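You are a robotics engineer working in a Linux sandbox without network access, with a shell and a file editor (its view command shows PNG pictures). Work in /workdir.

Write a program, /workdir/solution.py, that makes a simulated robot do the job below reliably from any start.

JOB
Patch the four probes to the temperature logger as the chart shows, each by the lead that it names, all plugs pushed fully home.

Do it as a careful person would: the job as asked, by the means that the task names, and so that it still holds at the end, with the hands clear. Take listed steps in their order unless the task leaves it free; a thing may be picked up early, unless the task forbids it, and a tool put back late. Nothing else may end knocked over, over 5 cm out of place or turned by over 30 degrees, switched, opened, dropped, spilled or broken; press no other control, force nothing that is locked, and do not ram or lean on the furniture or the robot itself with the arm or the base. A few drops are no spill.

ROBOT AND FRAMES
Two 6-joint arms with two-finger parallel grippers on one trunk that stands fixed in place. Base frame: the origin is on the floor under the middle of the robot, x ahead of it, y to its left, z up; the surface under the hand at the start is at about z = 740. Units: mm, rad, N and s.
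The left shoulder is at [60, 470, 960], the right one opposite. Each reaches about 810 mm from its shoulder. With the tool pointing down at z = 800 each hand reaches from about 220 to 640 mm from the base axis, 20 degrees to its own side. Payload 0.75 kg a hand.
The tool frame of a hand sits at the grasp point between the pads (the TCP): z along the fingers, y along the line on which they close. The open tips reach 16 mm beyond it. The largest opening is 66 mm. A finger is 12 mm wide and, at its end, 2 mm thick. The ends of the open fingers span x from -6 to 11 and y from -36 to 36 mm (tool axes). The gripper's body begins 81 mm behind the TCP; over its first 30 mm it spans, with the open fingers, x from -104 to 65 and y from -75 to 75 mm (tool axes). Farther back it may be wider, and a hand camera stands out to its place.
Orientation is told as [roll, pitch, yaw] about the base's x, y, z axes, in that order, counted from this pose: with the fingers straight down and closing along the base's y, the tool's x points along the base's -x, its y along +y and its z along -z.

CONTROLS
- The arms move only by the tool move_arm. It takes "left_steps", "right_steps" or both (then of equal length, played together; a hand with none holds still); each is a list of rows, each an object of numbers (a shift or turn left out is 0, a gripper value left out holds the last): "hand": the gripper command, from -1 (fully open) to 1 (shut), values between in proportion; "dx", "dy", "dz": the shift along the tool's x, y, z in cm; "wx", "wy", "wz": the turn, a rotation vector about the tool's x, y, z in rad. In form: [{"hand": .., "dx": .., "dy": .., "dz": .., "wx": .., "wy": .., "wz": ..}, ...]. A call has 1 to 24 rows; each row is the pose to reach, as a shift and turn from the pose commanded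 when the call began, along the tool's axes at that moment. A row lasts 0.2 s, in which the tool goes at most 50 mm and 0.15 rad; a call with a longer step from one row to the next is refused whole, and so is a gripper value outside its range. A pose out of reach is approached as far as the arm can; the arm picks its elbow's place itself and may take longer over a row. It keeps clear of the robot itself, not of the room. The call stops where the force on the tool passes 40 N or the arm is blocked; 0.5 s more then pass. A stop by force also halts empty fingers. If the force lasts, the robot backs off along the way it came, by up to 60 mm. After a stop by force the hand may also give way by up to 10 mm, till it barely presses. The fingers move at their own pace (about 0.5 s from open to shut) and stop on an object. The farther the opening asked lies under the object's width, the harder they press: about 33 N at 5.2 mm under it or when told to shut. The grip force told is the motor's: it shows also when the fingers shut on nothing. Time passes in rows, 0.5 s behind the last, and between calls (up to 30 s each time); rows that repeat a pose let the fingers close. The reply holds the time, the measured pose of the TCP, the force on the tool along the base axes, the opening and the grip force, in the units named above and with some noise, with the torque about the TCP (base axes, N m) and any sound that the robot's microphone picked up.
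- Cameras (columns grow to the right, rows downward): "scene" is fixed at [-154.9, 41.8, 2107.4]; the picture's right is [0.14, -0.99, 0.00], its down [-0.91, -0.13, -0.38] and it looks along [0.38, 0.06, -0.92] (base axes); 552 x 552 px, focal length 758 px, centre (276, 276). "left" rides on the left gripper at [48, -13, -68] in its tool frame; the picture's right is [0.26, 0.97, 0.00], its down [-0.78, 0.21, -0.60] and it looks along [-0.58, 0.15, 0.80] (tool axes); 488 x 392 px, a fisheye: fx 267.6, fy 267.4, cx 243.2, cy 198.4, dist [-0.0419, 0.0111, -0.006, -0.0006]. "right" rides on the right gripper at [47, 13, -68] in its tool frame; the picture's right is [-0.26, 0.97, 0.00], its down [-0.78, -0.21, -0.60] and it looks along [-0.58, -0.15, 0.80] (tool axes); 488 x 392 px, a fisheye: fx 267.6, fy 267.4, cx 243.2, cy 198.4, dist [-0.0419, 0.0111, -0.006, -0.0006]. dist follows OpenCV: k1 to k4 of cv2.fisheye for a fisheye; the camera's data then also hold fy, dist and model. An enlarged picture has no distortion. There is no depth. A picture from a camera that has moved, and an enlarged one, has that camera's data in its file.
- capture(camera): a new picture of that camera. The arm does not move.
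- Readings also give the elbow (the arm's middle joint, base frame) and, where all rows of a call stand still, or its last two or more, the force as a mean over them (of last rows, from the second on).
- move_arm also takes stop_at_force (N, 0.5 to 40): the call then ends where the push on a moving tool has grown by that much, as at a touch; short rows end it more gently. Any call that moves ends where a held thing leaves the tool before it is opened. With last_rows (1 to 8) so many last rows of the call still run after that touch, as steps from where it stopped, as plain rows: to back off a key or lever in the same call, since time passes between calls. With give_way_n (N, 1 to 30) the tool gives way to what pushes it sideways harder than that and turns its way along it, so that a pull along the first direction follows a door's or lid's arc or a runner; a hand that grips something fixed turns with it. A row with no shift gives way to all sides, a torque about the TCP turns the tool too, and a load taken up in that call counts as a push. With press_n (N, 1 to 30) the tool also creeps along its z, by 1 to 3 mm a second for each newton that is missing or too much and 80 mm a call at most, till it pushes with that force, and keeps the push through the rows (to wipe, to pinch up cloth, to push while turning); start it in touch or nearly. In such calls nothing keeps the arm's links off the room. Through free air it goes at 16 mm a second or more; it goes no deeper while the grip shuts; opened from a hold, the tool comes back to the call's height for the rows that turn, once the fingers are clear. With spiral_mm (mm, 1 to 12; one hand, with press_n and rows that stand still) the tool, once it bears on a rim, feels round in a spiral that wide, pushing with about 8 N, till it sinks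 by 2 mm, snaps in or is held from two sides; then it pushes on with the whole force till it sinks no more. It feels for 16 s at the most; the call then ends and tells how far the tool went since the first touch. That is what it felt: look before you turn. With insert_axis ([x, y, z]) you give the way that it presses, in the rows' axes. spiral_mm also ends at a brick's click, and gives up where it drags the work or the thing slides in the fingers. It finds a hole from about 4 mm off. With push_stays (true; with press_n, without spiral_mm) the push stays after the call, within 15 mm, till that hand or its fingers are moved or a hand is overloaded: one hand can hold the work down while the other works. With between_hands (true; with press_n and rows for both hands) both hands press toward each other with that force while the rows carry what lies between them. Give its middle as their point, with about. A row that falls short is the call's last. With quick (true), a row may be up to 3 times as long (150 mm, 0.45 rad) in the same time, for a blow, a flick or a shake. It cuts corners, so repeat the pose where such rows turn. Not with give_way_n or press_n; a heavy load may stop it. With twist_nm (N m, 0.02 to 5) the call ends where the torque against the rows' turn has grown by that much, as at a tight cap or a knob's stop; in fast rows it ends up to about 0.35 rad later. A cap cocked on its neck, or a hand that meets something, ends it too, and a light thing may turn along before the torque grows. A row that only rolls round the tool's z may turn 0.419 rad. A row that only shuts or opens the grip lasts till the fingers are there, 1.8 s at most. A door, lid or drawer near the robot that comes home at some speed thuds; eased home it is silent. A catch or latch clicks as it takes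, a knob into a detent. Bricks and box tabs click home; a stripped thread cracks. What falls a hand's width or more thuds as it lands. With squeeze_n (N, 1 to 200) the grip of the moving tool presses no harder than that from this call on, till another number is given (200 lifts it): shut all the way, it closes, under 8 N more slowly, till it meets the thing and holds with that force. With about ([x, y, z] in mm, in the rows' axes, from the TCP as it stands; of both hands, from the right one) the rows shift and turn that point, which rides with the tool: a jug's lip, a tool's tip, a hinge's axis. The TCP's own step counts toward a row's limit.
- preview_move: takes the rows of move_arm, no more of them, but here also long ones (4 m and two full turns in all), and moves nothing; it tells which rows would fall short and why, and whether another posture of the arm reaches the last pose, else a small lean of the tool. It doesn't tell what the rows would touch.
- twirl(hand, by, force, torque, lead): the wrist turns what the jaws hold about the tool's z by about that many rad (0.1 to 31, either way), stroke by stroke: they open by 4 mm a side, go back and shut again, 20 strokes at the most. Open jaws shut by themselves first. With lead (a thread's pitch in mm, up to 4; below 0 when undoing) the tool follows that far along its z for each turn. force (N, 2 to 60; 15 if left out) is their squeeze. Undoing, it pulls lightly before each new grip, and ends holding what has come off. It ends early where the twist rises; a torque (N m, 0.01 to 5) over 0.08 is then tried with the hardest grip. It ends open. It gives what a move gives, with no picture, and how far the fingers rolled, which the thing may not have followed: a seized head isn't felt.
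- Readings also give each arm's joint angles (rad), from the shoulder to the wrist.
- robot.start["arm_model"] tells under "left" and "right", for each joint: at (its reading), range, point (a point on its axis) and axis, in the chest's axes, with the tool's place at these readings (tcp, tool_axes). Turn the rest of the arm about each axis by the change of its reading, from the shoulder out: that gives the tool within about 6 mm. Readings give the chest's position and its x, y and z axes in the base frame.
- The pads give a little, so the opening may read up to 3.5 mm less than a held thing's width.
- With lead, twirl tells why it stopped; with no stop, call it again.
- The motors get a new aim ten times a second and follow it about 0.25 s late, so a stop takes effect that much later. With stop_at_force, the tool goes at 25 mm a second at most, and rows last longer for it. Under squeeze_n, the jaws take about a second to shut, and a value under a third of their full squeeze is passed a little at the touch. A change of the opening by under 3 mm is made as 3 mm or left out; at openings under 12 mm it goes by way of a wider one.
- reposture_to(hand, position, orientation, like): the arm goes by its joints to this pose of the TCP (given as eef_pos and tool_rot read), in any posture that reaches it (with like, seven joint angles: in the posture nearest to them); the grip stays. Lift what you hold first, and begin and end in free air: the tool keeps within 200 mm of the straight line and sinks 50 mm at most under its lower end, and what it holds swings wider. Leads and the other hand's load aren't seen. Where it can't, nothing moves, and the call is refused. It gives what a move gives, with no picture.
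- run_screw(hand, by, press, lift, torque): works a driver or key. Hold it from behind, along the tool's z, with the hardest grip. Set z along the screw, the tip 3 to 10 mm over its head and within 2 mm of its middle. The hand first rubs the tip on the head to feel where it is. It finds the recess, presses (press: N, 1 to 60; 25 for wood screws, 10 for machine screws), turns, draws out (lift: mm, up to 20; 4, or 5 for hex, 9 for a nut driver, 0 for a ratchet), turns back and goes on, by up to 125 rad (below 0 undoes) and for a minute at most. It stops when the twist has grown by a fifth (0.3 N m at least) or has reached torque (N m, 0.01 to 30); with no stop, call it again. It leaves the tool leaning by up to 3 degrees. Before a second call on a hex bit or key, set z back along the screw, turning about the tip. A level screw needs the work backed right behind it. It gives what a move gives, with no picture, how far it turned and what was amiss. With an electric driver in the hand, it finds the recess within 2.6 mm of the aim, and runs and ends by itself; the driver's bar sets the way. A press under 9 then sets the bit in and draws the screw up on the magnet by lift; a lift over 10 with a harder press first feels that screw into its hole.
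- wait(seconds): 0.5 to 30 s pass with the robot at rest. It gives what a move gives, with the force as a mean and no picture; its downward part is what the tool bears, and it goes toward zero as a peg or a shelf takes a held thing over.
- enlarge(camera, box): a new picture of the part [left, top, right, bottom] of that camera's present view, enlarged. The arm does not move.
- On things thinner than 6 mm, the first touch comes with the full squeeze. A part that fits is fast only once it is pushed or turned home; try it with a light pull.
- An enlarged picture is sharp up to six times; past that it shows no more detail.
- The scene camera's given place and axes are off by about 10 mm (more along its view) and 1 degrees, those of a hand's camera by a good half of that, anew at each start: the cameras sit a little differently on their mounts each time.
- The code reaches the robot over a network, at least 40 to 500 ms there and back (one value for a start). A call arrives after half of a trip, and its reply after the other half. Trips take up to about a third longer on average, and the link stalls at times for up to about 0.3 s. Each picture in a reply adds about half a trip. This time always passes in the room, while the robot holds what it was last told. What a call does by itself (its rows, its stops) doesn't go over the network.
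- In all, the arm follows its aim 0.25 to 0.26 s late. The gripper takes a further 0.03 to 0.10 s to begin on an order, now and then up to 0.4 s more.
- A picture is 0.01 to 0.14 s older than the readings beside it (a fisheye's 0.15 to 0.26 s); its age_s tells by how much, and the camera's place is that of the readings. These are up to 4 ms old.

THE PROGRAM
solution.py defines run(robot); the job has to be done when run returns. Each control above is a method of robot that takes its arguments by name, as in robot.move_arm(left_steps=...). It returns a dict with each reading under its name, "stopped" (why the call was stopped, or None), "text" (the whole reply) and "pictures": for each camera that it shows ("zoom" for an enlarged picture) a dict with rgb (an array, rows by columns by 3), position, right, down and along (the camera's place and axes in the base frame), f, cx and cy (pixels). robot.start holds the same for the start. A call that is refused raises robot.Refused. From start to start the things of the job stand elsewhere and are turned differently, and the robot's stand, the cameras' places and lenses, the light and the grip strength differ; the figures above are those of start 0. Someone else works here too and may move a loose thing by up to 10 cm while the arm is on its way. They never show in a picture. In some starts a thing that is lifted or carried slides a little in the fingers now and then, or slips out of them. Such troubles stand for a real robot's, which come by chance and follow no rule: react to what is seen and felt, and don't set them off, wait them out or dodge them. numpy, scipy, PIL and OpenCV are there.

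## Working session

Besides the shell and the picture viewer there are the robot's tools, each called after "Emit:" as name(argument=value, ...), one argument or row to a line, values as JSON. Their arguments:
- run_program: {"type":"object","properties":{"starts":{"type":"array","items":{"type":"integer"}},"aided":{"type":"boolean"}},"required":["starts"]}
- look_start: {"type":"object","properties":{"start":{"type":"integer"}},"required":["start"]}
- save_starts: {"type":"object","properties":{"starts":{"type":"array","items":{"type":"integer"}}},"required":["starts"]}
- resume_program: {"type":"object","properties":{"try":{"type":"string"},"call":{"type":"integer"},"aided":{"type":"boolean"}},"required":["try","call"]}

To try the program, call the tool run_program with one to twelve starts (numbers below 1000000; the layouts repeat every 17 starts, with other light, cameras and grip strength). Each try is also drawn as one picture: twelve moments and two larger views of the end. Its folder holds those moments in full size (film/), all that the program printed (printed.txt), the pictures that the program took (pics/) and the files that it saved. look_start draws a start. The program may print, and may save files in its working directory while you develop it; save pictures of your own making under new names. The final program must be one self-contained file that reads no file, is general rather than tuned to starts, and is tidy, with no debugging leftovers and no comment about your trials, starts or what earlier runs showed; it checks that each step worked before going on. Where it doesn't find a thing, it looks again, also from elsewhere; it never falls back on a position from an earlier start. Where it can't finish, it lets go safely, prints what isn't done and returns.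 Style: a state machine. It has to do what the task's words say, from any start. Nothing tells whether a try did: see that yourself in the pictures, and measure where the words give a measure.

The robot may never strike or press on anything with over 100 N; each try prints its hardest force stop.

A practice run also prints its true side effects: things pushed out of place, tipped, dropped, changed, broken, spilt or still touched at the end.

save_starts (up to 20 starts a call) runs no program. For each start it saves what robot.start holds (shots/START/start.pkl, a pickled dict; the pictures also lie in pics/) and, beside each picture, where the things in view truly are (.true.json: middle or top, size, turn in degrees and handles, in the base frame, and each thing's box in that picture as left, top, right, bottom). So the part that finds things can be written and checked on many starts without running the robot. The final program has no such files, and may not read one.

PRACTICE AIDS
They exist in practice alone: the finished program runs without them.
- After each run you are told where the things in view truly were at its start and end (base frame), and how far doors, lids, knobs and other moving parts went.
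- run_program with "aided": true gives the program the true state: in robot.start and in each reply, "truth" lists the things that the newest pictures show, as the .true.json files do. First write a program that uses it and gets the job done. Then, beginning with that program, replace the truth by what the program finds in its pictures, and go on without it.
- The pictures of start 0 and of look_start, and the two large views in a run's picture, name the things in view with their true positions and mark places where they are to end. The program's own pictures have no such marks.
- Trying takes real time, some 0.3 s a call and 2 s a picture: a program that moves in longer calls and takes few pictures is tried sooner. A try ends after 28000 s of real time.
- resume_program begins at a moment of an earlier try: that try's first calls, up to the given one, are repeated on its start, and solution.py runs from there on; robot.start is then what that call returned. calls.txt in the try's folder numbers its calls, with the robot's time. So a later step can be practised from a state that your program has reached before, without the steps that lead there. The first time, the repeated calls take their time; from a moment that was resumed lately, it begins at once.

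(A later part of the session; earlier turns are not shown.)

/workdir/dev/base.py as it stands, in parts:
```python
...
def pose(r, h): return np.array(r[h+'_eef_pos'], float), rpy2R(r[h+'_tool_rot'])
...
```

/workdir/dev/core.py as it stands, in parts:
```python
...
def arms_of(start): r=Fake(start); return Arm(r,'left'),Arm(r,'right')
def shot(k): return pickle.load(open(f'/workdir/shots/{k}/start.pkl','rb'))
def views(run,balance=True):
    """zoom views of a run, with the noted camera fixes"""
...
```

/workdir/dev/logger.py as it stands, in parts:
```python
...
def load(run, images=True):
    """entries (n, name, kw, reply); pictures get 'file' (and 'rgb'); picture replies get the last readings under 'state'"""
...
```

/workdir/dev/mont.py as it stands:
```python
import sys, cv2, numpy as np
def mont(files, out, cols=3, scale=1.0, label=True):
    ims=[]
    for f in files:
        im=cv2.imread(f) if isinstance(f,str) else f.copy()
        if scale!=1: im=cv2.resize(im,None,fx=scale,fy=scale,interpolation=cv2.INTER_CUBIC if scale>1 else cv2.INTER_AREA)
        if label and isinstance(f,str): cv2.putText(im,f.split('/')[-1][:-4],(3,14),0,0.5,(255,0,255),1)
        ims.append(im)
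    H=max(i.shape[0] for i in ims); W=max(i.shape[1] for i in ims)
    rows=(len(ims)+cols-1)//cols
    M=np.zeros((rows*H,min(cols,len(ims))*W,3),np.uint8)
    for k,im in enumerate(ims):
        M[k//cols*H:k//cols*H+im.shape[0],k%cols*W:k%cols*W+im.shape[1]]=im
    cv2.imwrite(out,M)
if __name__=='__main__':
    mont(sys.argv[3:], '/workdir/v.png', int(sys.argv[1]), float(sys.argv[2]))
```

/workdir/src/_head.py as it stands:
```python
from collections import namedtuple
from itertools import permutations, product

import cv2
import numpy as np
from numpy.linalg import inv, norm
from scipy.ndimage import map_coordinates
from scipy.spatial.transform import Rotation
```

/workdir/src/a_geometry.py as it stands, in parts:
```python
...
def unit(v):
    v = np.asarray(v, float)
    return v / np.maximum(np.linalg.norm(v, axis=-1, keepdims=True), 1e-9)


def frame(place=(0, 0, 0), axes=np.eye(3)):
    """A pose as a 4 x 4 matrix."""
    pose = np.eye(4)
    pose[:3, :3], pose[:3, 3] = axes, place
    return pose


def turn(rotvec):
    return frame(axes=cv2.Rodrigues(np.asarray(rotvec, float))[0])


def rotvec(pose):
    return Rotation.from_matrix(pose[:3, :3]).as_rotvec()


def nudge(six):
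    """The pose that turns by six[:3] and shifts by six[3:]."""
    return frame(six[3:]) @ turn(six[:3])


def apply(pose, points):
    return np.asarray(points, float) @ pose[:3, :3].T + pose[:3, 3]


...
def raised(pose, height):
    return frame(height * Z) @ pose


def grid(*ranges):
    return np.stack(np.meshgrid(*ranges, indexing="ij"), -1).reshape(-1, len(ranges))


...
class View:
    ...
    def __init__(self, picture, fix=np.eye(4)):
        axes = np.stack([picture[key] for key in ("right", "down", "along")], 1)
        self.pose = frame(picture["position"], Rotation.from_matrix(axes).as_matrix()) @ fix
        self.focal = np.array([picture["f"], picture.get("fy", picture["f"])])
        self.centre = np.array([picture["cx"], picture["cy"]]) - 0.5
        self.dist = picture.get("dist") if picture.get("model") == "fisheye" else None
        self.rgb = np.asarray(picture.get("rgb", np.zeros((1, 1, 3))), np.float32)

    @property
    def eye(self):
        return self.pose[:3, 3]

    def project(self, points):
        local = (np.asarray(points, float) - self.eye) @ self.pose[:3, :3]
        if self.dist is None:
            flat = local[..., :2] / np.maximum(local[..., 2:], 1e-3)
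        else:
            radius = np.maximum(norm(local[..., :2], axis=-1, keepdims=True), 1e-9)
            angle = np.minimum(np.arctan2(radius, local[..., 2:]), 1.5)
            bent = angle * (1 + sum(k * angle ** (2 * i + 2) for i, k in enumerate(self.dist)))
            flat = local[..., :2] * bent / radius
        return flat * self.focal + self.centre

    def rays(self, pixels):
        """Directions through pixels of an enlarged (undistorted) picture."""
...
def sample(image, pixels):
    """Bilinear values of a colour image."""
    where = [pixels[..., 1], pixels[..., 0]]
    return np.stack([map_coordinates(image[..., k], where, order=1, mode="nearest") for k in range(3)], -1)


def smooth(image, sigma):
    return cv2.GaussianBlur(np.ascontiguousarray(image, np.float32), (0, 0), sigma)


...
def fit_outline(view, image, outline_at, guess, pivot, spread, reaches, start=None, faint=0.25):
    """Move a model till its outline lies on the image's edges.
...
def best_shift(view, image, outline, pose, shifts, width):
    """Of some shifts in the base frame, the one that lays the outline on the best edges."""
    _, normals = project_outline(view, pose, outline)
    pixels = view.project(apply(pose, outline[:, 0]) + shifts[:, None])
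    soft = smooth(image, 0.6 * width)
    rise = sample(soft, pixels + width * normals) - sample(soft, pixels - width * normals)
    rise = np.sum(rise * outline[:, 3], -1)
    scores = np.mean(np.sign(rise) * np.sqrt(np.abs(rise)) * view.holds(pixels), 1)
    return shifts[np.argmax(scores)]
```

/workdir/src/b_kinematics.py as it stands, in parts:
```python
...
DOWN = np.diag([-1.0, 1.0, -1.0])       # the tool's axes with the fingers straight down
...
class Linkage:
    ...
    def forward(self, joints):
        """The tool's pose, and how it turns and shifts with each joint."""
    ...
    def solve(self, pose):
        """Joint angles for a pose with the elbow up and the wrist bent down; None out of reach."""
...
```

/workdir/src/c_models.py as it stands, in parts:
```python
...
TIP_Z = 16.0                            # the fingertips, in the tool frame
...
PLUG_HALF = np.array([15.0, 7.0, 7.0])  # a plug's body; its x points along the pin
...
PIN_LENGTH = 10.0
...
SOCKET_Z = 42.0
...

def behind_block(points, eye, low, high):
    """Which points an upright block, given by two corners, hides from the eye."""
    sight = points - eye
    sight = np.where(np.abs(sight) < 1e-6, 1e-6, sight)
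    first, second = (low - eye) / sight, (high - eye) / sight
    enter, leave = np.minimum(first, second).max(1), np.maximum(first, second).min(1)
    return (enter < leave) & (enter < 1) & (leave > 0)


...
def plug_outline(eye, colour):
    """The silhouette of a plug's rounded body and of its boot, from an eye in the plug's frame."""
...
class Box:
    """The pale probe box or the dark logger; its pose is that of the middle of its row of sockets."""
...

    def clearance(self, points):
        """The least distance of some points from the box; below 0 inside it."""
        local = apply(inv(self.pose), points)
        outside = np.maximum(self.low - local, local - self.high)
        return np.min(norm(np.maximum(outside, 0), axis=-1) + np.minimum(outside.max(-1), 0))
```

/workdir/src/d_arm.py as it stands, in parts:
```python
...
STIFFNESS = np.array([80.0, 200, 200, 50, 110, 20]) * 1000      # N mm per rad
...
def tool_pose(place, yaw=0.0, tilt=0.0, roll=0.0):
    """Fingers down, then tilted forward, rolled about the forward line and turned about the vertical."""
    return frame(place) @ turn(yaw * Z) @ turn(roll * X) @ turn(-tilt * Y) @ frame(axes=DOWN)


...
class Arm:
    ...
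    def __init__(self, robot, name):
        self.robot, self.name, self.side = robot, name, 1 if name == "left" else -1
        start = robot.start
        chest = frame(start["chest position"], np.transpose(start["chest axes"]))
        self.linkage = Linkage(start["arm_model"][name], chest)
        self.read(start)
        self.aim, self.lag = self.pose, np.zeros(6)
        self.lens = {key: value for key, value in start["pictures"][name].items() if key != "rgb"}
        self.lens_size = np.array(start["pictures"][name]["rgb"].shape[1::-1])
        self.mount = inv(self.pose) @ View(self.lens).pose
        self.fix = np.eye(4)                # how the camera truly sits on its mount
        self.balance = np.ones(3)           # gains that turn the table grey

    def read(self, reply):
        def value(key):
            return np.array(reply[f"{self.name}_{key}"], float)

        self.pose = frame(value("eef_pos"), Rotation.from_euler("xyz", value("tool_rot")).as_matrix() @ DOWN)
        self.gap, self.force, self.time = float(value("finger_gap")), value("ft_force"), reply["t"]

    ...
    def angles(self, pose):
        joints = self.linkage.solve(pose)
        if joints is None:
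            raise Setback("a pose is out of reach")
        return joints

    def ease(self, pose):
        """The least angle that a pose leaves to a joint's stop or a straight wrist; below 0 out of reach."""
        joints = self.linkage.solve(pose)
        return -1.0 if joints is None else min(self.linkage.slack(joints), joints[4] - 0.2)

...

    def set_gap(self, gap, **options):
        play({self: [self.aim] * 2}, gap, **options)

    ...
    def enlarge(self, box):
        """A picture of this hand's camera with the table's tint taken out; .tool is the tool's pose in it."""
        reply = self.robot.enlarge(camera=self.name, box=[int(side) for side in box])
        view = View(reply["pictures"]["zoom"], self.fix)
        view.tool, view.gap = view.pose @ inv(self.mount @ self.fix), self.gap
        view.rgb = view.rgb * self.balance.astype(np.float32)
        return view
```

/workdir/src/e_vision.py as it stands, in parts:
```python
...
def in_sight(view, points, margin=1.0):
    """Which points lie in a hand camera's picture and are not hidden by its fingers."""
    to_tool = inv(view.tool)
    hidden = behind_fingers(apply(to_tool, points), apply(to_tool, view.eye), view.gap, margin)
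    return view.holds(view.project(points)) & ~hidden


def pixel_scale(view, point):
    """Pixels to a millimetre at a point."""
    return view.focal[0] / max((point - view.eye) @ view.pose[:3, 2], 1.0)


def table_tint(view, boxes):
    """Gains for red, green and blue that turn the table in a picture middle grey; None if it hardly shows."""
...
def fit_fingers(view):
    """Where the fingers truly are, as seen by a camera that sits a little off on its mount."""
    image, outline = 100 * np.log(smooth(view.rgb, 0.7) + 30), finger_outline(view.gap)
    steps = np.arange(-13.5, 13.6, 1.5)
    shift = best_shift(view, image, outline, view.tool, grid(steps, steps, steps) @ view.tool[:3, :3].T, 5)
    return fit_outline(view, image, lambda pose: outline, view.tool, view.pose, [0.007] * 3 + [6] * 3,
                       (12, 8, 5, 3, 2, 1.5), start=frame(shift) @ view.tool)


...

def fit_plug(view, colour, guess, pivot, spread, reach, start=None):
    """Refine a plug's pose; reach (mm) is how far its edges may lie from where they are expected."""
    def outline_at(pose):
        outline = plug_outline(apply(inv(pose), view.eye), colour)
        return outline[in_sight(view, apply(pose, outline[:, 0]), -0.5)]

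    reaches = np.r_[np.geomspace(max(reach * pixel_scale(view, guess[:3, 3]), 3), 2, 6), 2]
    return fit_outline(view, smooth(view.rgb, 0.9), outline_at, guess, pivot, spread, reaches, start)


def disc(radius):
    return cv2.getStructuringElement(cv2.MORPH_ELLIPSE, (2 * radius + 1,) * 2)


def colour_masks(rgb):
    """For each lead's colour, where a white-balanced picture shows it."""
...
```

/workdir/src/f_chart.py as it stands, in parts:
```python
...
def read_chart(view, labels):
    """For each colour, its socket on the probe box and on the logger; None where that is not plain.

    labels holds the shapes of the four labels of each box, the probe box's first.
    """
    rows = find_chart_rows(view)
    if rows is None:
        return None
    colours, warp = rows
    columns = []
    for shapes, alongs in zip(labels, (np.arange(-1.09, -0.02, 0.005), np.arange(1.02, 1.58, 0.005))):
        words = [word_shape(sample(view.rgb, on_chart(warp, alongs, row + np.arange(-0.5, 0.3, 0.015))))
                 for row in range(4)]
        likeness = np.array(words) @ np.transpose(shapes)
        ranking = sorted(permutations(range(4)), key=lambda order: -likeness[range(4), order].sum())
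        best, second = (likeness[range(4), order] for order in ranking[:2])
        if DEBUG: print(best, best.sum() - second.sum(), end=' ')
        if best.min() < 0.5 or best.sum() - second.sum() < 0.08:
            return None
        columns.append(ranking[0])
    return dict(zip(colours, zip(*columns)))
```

View /workdir/v.png

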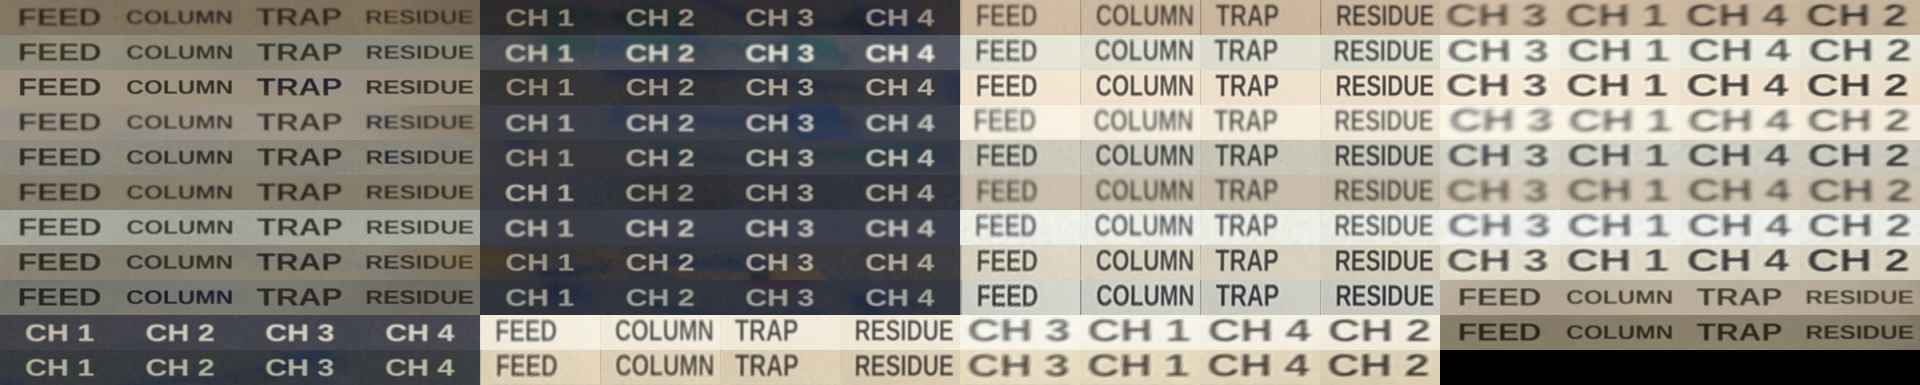

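```bash
cd /workdir && python3 - <<'E'
s=open('src/f_chart.py').read()
s=s.replace("        if DEBUG: print(best, best.sum() - second.sum(), end=' ')\n","")
s=s.replace("if best.min() < 0.5 or best.sum() - second.sum() < 0.08:","if np.sort(best)[1] < 0.75 or best.sum() - second.sum() < 0.05:")
s=s.replace("np.arange(-1.09, -0.02, 0.005)","np.arange(-1.09, -0.04, 0.005)")
open('src/f_chart.py','w').write(s)

s=open('src/a_geometry.py').read()
s=s.replace('''"""Of some shifts in the base frame, the one that lays the outline on the best edges."""''','''"""Of some shifts in the base frame, the one that lays the outline on the best edges: score and pose."""''')
s=s.replace("    return shifts[np.argmax(scores)]","    return scores.max(), frame(shifts[np.argmax(scores)]) @ pose")
s=s.replace('''def grid(''','''def heading(pose):
    return np.arctan2(pose[1, 0], pose[0, 0])


def wrapped(angle, about=0.0):
    """The same angle, within half a turn of another."""
    return (angle - about + np.pi) % (2 * np.pi) - np.pi + about


def grid(''')
open('src/a_geometry.py','w').write(s)

s=open('src/e_vision.py').read()
s=s.replace("shift = best_shift(view, image, outline, view.tool, grid","_, start = best_shift(view, image, outline, view.tool, grid")
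s=s.replace("start=frame(shift) @ view.tool)","start)")
a=s.index('def fit_plug'); b=s.index('def disc')
s=s[:a]+'''def shown_outline(view, colour, pose):
    outline = plug_outline(apply(inv(pose), view.eye), colour)
    return outline[in_sight(view, apply(pose, outline[:, 0]), -0.5)]


def fit_plug(view, colour, guess, spread, reach, rough=None):
    """Refine a plug's pose; reach (mm) is how far its edges may lie from where they are expected.

    rough holds poses and shifts in the base frame, the best of which is taken to begin with.
    """
    image, scale, start = 16 * np.sqrt(smooth(view.rgb, 0.9) + 8), pixel_scale(view, guess[:3, 3]), None
    if rough:
        tries = [(shown_outline(view, colour, pose)[::2], pose) for pose in rough[0]]
        tries = [best_shift(view, image, outline, pose, rough[1], scale) for outline, pose in tries if len(outline)]
        start = max(tries, key=lambda tried: tried[0], default=(0, None))[1]
    reaches = np.r_[np.geomspace(max(reach * scale, 3), 2, 6), 2]
    return fit_outline(view, image, lambda pose: shown_outline(view, colour, pose), guess, guess, spread, reaches, start)


def fit_lying_plug(view, colour, guess, span, depth):
    """A plug that is within span (mm) of a guess in the picture and within depth along the line of sight."""
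    sight = unit(guess[:3, 3] - view.eye)
    across = unit(np.cross(sight, guess[:3, 0]))
    steps = np.arange(-span, span + 0.1, 1.25)
    shifts = grid(steps, steps, [-depth, 0, depth]) @ np.array([across, np.cross(sight, across), sight])
    poses = [guess @ turn(yaw * Z) for yaw in (-0.16, -0.08, 0, 0.08, 0.16)]
    return fit_plug(view, colour, guess, [0.06, 0.06, 0.3] + [10] * 3, 2, (poses, shifts))


def fit_held_plug(view, colour, held, loose):
    """A plug between the pads; if loose, it may have slid or turned there since it was last seen."""
    guess = view.tool @ held
    if not loose:
        return fit_plug(view, colour, guess, [0.03, 0.08, 0.02, 2, 0.6, 2], 1.5)
    shifts = grid(np.arange(-11, 11.1, 1.1), [0], np.arange(-6.6, 6.7, 1.1)) @ guess[:3, :3].T
    poses = [guess @ turn(pitch * Y) for pitch in np.arange(-0.48, 0.49, 0.08)]
    return fit_plug(view, colour, guess, [0.05, 0.3, 0.04, 6, 1, 6], 1.5, (poses, shifts))


def colour_share(view, colour, pose):
    """How much of a plug's top, where it is in sight, has its lead's colour."""
    points = apply(pose, grid(np.arange(-13, 14, 2), np.arange(-4, 5, 2), [PLUG_HALF[2]]))
    points = points[in_sight(view, points)]
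    if len(points) < 15:
        return 0.0
    return colour_masks(sample(view.rgb, view.project(points))[None])[colour].mean()


'''+s[b:]
open('src/e_vision.py','w').write(s)

s=open('src/c_models.py').read()
s=s.replace('''def behind_block(''','''def gripper_hull(gap):
    """Points on the outside of the fingers, their rail, the cameras and the wrist, in the tool frame."""
    depths = np.arange(0.0, 97.0, 8.0)
    width = gap / 2 + np.minimum(2 + 0.42 * depths, 26)
    edges = np.maximum(-4.4 - 0.352 * depths, -26), np.minimum(5.5 + 0.21 * depths, 22)
    fingers = [np.stack([x, side * width, TIP_Z - depths], 1) for x in edges for side in (1, -1)]
    return np.concatenate(fingers + [grid([-25, 32], np.arange(-75, 76, 15), [-81, -95, -108]),
                                     grid([-104, -80, -55], [-24, 0, 24], [-92, -128]),
                                     grid([45, 65], [-25, 0, 25], [-58, -85]),
                                     grid([-32, 32], [-36, 36], [-130, -165, -200])])


def behind_block(''')
open('src/c_models.py','w').write(s)

s=open('src/d_arm.py').read()
s=s.replace("""        self.balance = np.ones(3)           # gains that turn the table grey
""","""        self.balance = np.ones(3)           # gains that turn the table grey
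        self.boxes = {}                     # by their paleness, where this arm has seen them
""")
s=s.replace("""        view.rgb = view.rgb * self.balance""","""        tint = table_tint(view, self.boxes.values())
        self.balance = self.balance if tint is None else tint
        view.rgb = view.rgb * self.balance""")
s=s.replace('''    def read(self, reply):''','''    @property
    def table(self):
        """The table's height as this arm reads it."""
        return self.boxes[self.side > 0].pose[2, 3] - SOCKET_Z

    def clearance(self, points):
        return min(box.clearance(points) for box in self.boxes.values())

    def read(self, reply):''')
s=s.replace('''    def set_gap(self''','''    def yielding(self, force, point):
        """How far the joints' aims must lead for a point of the tool to push with a force."""
        _, slopes = self.linkage.forward(self.angles(self.pose))
        return slopes.T @ np.r_[np.cross(self.pose[:3, :3] @ point, force), force] / STIFFNESS

    def set_gap(self''')
open('src/d_arm.py','w').write(s)
E
cat > src/g_plan.py <<'E'
# --------------------------------------------------------------------------- planning grips and places

TILT = 0.35                 # the hand leans back from the pin by this much, to stay clear of the box's face
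PIN_TIP = (PLUG_HALF[0] + PIN_LENGTH) * X
EASE = 0.08                 # rad that a planned pose must leave to every joint
HOVER = 100.0               # mm back along the fingers from where a plug is looked at first

Grip = namedtuple("Grip", "tool gap flipped cost")      # tool: the hand's pose in the plug's frame


def grip_pose(along=0.0, deep=3.3, tilt=TILT, roll=0.0, yaw=0.0):
    """The hand in a plug's frame, with the fingertips deep (mm) past the plug's axis."""
    return (frame(along * X) @ turn(yaw * Z) @ turn(roll * X) @ tool_pose(-deep * Z, 0, tilt)
            @ frame([-0.5, 0, -TIP_Z]))


def backed(tool, distance):
    return tool @ frame(-distance * Z)


def before(socket, standoff, roll=0.0):
    """The pose of a plug whose tip stands off a socket by so many mm."""
    return socket @ frame(-PIN_TIP - standoff * X) @ turn(roll * X)


def insertion_roll(arm, socket, held):
    """The least roll about the pin with which an arm can push a held plug home; None if there is none."""
    for roll in sorted(np.arange(-0.7, 0.71, 0.05), key=abs):
        tools = [raised(before(socket, standoff, roll), up) @ inv(held) for standoff, up in ((25, 45), (-22, 0))]
        if all(arm.ease(tool) > EASE for tool in tools):
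            return roll
    return None


def unwound(arm, tool, yaw):
    """Whether the wrist gets from the heading 0 to a pose by turning through yaw, not the other way round."""
    straight = arm.linkage.solve(tool_pose(tool[:3, 3] - [0, 0, 0]))
    return straight is None or abs(arm.angles(tool)[5] - straight[5] - arm.side * yaw) < 2.5


def plan_grip(arm, plug, side, clutter=np.zeros((0, 3)), shun=()):
    """The best grip on a lying plug; side is 1 for a lead's left end. None if it is out of reach.

    clutter holds the points of other leads, shun the grips that have failed.
    """
    yaw = wrapped(heading(plug), side * np.pi / 2)
    level = frame(plug[:3, 3]) @ turn(yaw * Z)
    clutter = apply(inv(level), clutter)
    near = arm.clearance(plug[None, :3, 3]) < 130
    choices = []
    for flipped, skew, tilt, roll in product((0, 1), (0, -0.25, 0.25), (TILT, 0.24, 0.5),
                                             np.arange(-0.6, 0.61, 0.1) if near else (0, -0.2, 0.2, -0.4, 0.4)):
        cost = 12 * flipped + 8 * abs(skew) + 10 * abs(tilt - TILT) + 3 * abs(roll) + 12 * roll ** 2
        choices.append((cost, flipped, skew - side * np.pi * flipped, tilt, roll))
    best = None
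    for base, flipped, skew, tilt, roll in sorted(choices):
        if best and base >= best.cost:
            break
        tool = level @ grip_pose(0, 2, tilt, roll, skew)
        if min(arm.ease(tool), arm.ease(backed(tool, 50))) < EASE or not unwound(arm, tool, yaw + skew):
            continue
        width = 14 + 7 * abs(np.sin(roll)) + 10 * abs(np.sin(skew))
        for along, spare, high in product((0, -4, 4, -8), (11, 6), (False, True)):
            gap = width + spare
            sink = (gap / 2) * abs(np.sin(roll)) + 5 * np.sin(tilt) + (4.7 if high else 1.0)
            grip = grip_pose(along * (1 - 2 * flipped), (PLUG_HALF[2] - sink) / np.cos(roll), tilt, roll, skew)
            x, y, _ = apply(inv(grip @ frame(TIP_Z * Z)) @ frame(clutter[:, 2].mean() * -Z if len(clutter) else (0, 0, 0)), clutter).T
            under = np.sum((np.abs(x) < 7) & (np.abs(y) < gap / 2 + 3.5))
            hull = gripper_hull(gap)
            wanted = np.clip(0.15 * (TIP_Z - hull[:, 2]), 1, 12)
            squeeze = max(np.max(wanted - box.distances(apply(level @ grip, hull))) for box in arm.boxes.values())
            cost = (base + 0.12 * abs(along) + 0.15 * (11 - spare) + high * (2 + 20 * abs(roll))
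                    + min(under, 120) * (0.03 if high else 0.15) + 1.5 * max(squeeze, 0)
                    + 3 * sum(np.exp(-norm((level @ grip - failed)[:3, 3]) / 4) for failed in shun))
            if best is None or cost < best.cost:
                best = Grip(inv(plug) @ level @ grip, gap, bool(flipped), cost)
    return best
E
python3 - <<'E'
s=open('/workdir/src/c_models.py').read()
a=s.index('    def clearance')
s=s[:a]+'''    def distances(self, points):
        """How far points are from the box; below 0 inside it."""
        local = apply(inv(self.pose), points)
        outside = np.maximum(self.low - local, local - self.high)
        return norm(np.maximum(outside, 0), axis=-1) + np.minimum(outside.max(-1), 0)
'''
open('/workdir/src/c_models.py','w').write(s)
s=open('/workdir/src/d_arm.py').read()
s=s.replace("return min(box.clearance(points) for","return min(box.distances(points).min() for")
open('/workdir/src/d_arm.py','w').write(s)
s=open('/workdir/src/g_plan.py').read()
s=s.replace("""    clutter = apply(inv(level), clutter)
""","""    clutter = apply(inv(level), clutter) * [1, 1, 0]
""").replace("""apply(inv(grip @ frame(TIP_Z * Z)) @ frame(clutter[:, 2].mean() * -Z if len(clutter) else (0, 0, 0)), clutter).T""","""apply(turn(-skew * Z), clutter - apply(grip, TIP_Z * Z)).T""").replace("tool[:3, 3] - [0, 0, 0]","tool[:3, 3]")
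open('/workdir/src/g_plan.py','w').write(s)
E
cd dev && cat > t9.py <<'E'
from core import *
import time
data=pickle.load(open('layouts.pkl','rb')); L,R=arms_of(shot(0))
for a in (L,R): print([a.angles(tool_pose([350,a.side*300,800],y))[5] for y in (0,1)])
t=time.time()
for k,(pb,lb,found) in data.items():
    line=f'{k:2d}'
    for a in (L,R): a.boxes={True:Box(pb,True),False:Box(lb,False)}
    for (c,s),P in found.items():
        a=(L,R)[s]; P=P.copy(); P[2,3]=a.table+7; g=plan_grip(a,P,a.side)
        if g is None: line+=f' {c[0]}{s}:NONE'
        elif g.cost>.5:
            e=Rotation.from_matrix(g.tool[:3,:3]@DOWN).as_euler('ZXY'); line+=f' {c[0]}{s}(d{a.clearance(P[None,:3,3]):.0f} y{e[0]:.1f} r{e[1]:.1f} t{-e[2]:.2f} g{g.gap:.0f} c{g.cost:.0f})'
    print(line)
print(time.time()-t)
log=load('009'); vs=views('009')
fix=nudge(np.array([0,.002,-.006,-.675,4.369,9.418])); held=inv(grip_pose())
for v in vs[5:30:3]:
    v.pose=v.pose@fix; v.rgb=v.rgb*table_tint(v,[Box(frame([488,275,788]),True)]).astype(np.float32); t=time.time()
    F=fit_held_plug(v,'green',held@nudge(np.array([0,.25,0,5,0,-2])),True); h=inv(v.tool)@F.pose; F2=fit_held_plug(v,'green',h,False)
    print(h[:3,3],np.degrees(rotvec(inv(held)@h)),F.found.mean().round(2),F2.found.mean().round(2),colour_share(v,'green',F.pose),round(time.time()-t,2))
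E
python3 t9.py
```

```text
[np.float64(0.529483298121128), np.float64(1.528755412667372)]
[np.float64(0.5281191764768803), np.float64(-0.47046744901014387)]
 0 y0(d40 y-0.0 r-0.3 t0.24 g27 c3) b0(d15 y-0.2 r-0.4 t0.35 g25 c13) y1(d48 y3.1 r-0.1 t0.35 g26 c13) g1(d149 y0.0 r0.0 t0.24 g25 c1)
 1 y0(d18 y-0.2 r-0.4 t0.35 g25 c9) g1(d54 y0.0 r0.3 t0.35 g27 c2) b1(d50 y0.3 r0.3 t0.35 g30 c4)
 2 b0(d19 y-0.0 r-0.5 t0.35 g28 c4) g1(d65 y0.0 r0.2 t0.35 g26 c1)
 3 b1(d69 y0.0 r0.2 t0.35 g26 c1)
 4 y0(d38 y0.0 r-0.3 t0.24 g27 c3) y1(d35 y0.3 r0.4 t0.35 g30 c5)
 5 b0(d77 y-0.0 r-0.3 t0.24 g27 c3) y1(d3 y2.9 r-0.6 t0.35 g26 c34) g1(d69 y0.0 r0.3 t0.35 g27 c2)
 6 y0(d49 y0.0 r-0.4 t0.24 g28 c4) y1(d40 y0.0 r0.5 t0.24 g28 c6)
 7 b0(d38 y0.0 r-0.4 t0.35 g28 c3) b1(d69 y0.3 r0.4 t0.35 g30 c5)
 8 y0(d85 y-0.0 r0.0 t0.24 g25 c1) b0(d69 y-0.0 r-0.2 t0.35 g26 c1) y1(d46 y0.0 r0.4 t0.35 g28 c3) b1(d55 y0.3 r0.2 t0.35 g29 c4)
 9 y0(d50 y0.0 r-0.3 t0.35 g27 c2) b1(d70 y0.0 r0.2 t0.35 g26 c1)
10 y1(d216 y0.3 r-0.2 t0.35 g29 c3)
11 g0(d81 y-0.0 r-0.2 t0.35 g26 c1) y1(d34 y0.3 r0.5 t0.35 g31 c6)
12 b0(d81 y-0.0 r-0.3 t0.35 g27 c3) b1(d77 y0.0 r0.2 t0.35 g26 c1)
13 y0(d71 y0.0 r-0.3 t0.24 g27 c3) y1(d151 y0.3 r0.4 t0.24 g30 c6)
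5.8978471755981445
[-1.766  0.35  14.508] [-1.366 -4.452 -0.274] 0.52 0.52 1.0 0.2
[-1.756  0.273 14.523] [-0.397 -4.645 -0.452] 0.55 0.55 1.0 0.2
[-1.775  0.27  14.538] [-0.713 -4.69  -0.505] 0.55 0.55 1.0 0.22
[-1.749  0.253 14.51 ] [-1.258 -4.785 -0.375] 0.59 0.59 1.0 0.21
[-1.665  0.306 14.343] [-1.39  -4.657 -0.161] 0.57 0.59 1.0 0.22
[-1.612  0.283 14.191] [-1.548 -4.684 -0.092] 0.63 0.63 1.0 0.22
[-1.337  0.243 13.637] [-2.04  -7.975  0.358] 0.6 0.6 1.0 0.21
[-0.986  0.311 13.666] [-1.897 -8.278  0.663] 0.64 0.67 1.0 0.21
[-6.434 -2.191 11.934] [-0.552 34.324  2.219] 0.12 0.14 0.0 0.21
```

```bash
cd /workdir/dev && cat > t10.py <<'E'
from core import *
data=pickle.load(open('layouts.pkl','rb')); L,R=arms_of(shot(0))
for k,c,s in ((0,'blue',0),(0,'yellow',1),(1,'yellow',0),(5,'yellow',1),(11,'yellow',1)):
    pb,lb,found=data[k]; a=(L,R)[s]; a.boxes={True:Box(pb,True),False:Box(lb,False)}
    P=found[c,s].copy(); P[2,3]=a.table+7; print(k,c,P[:3,3],np.degrees(heading(P)),apply(inv((pb,lb)[s]),P[:3,3]))
    for tilt in (.35,.2):
        for roll in (.4,.6):
            T=P@grip_pose(0,0,tilt,-a.side*roll); h=gripper_hull(24); d=np.min([b.distances(apply(T,h)) for b in a.boxes.values()],0)
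            print('  ',tilt,roll,a.linkage.solve(T),round(a.ease(T),2),round(a.ease(backed(T,50)),2),d.min().round(),h[d.argmin()])
E
python3 t10.py
```

```text
0 blue [473.    294.    751.411] 90.0 [-14.96   10.292 -35.077]
   0.35 0.4 [ 0.642  0.627  1.817 -0.79   0.767  2.885] 0.17 0.22 -2.0 [ 17.26 -37.52 -40.  ]
   0.35 0.6 [ 0.697  0.623  1.934 -1.147  0.723 -2.958] 0.1 0.03 2.0 [  5.5 -14.   16. ]
   0.2 0.4 [ 0.584  0.563  1.911 -0.761  0.576  2.824] 0.23 0.3 0.0 [ 17.26 -37.52 -40.  ]
   0.2 0.6 [ 0.64   0.561  2.034 -1.288  0.534 -2.867] 0.19 0.08 3.0 [  5.5 -14.   16. ]
0 yellow [ 501.    -163.     766.867] -97.50000000000006 [   4.407 -170.011  -31.245]
   0.35 0.4 [ 0.809  0.917  1.144 -0.561  1.208  2.819] 0.24 0.25 -24.0 [ 65.  25. -58.]
   0.35 0.6 [ 0.864  0.889  1.277 -0.778  1.119  3.079] -0.03 -0.01 -16.0 [ 32.  60. -81.]
   0.2 0.4 [ 0.778  0.814  1.323 -0.531  0.988  2.813] 0.24 0.25 -19.0 [ 65.  25. -58.]
   0.2 0.6 [ 0.838  0.792  1.45  -0.811  0.9    3.122] -0.07 -0.05 -6.0 [ 65.  25. -58.]
1 yellow [410.    260.    760.877] 90.0 [-17.565 107.537 -25.579]
   0.35 0.4 [ 0.808  0.551  1.928 -0.759  0.815  3.025] 0.03 0.09 4.0 [ 17.26 -37.52 -40.  ]
   0.35 0.6 [ 0.878  0.559  2.024 -1.065  0.798 -2.86 ] 0.19 0.12 5.0 [  5.5 -14.   16. ]
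   0.2 0.4 [ 0.756  0.481  2.032 -0.773  0.62   3.005] 0.05 0.13 5.0 [  5.5 -14.   16. ]
   0.2 0.6 [ 0.831  0.491  2.135 -1.215  0.617 -2.758] 0.3 0.18 6.0 [  5.5 -14.   16. ]
5 yellow [495.    -93.    765.997] -97.50000000000006 [ -3.014 -41.963 -34.492]
   0.35 0.4 [ 0.898  1.145  0.684 -0.516  1.45   2.77 ] 0.08 0.1 -27.0 [ 32.  60. -81.]
   0.35 0.6 [ 0.952  1.084  0.878 -0.706  1.322  2.993] 0.06 0.08 -16.0 [ 32.  75. -81.]
   0.2 0.4 [ 0.875  0.984  0.983 -0.482  1.178  2.804] 0.24 0.26 -19.0 [ 32.  60. -81.]
   0.2 0.6 [ 0.933  0.948  1.13  -0.721  1.073  3.054] -0.0 0.0 -10.0 [ 5.5 14.  16. ]
11 yellow [401.    -30.    755.243] -90.00000000000001 [-34.069  25.519 -34.905]
   0.35 0.4 [ 1.099  1.096  0.822 -0.51   1.406  2.873] 0.13 0.16 -5.0 [ 32.  75. -81.]
   0.35 0.6 [ 1.155  1.063  0.961 -0.7    1.318  3.086] -0.03 -0.01 16.0 [ 32.  75. -81.]
   0.2 0.4 [ 1.078  0.953  1.084 -0.491  1.146  2.904] 0.15 0.16 -2.0 [ 32.  75. -81.]
   0.2 0.6 [ 1.14   0.936  1.198 -0.728  1.075 -3.131] -0.08 -0.09 21.0 [ 32.  75. -81.]
```

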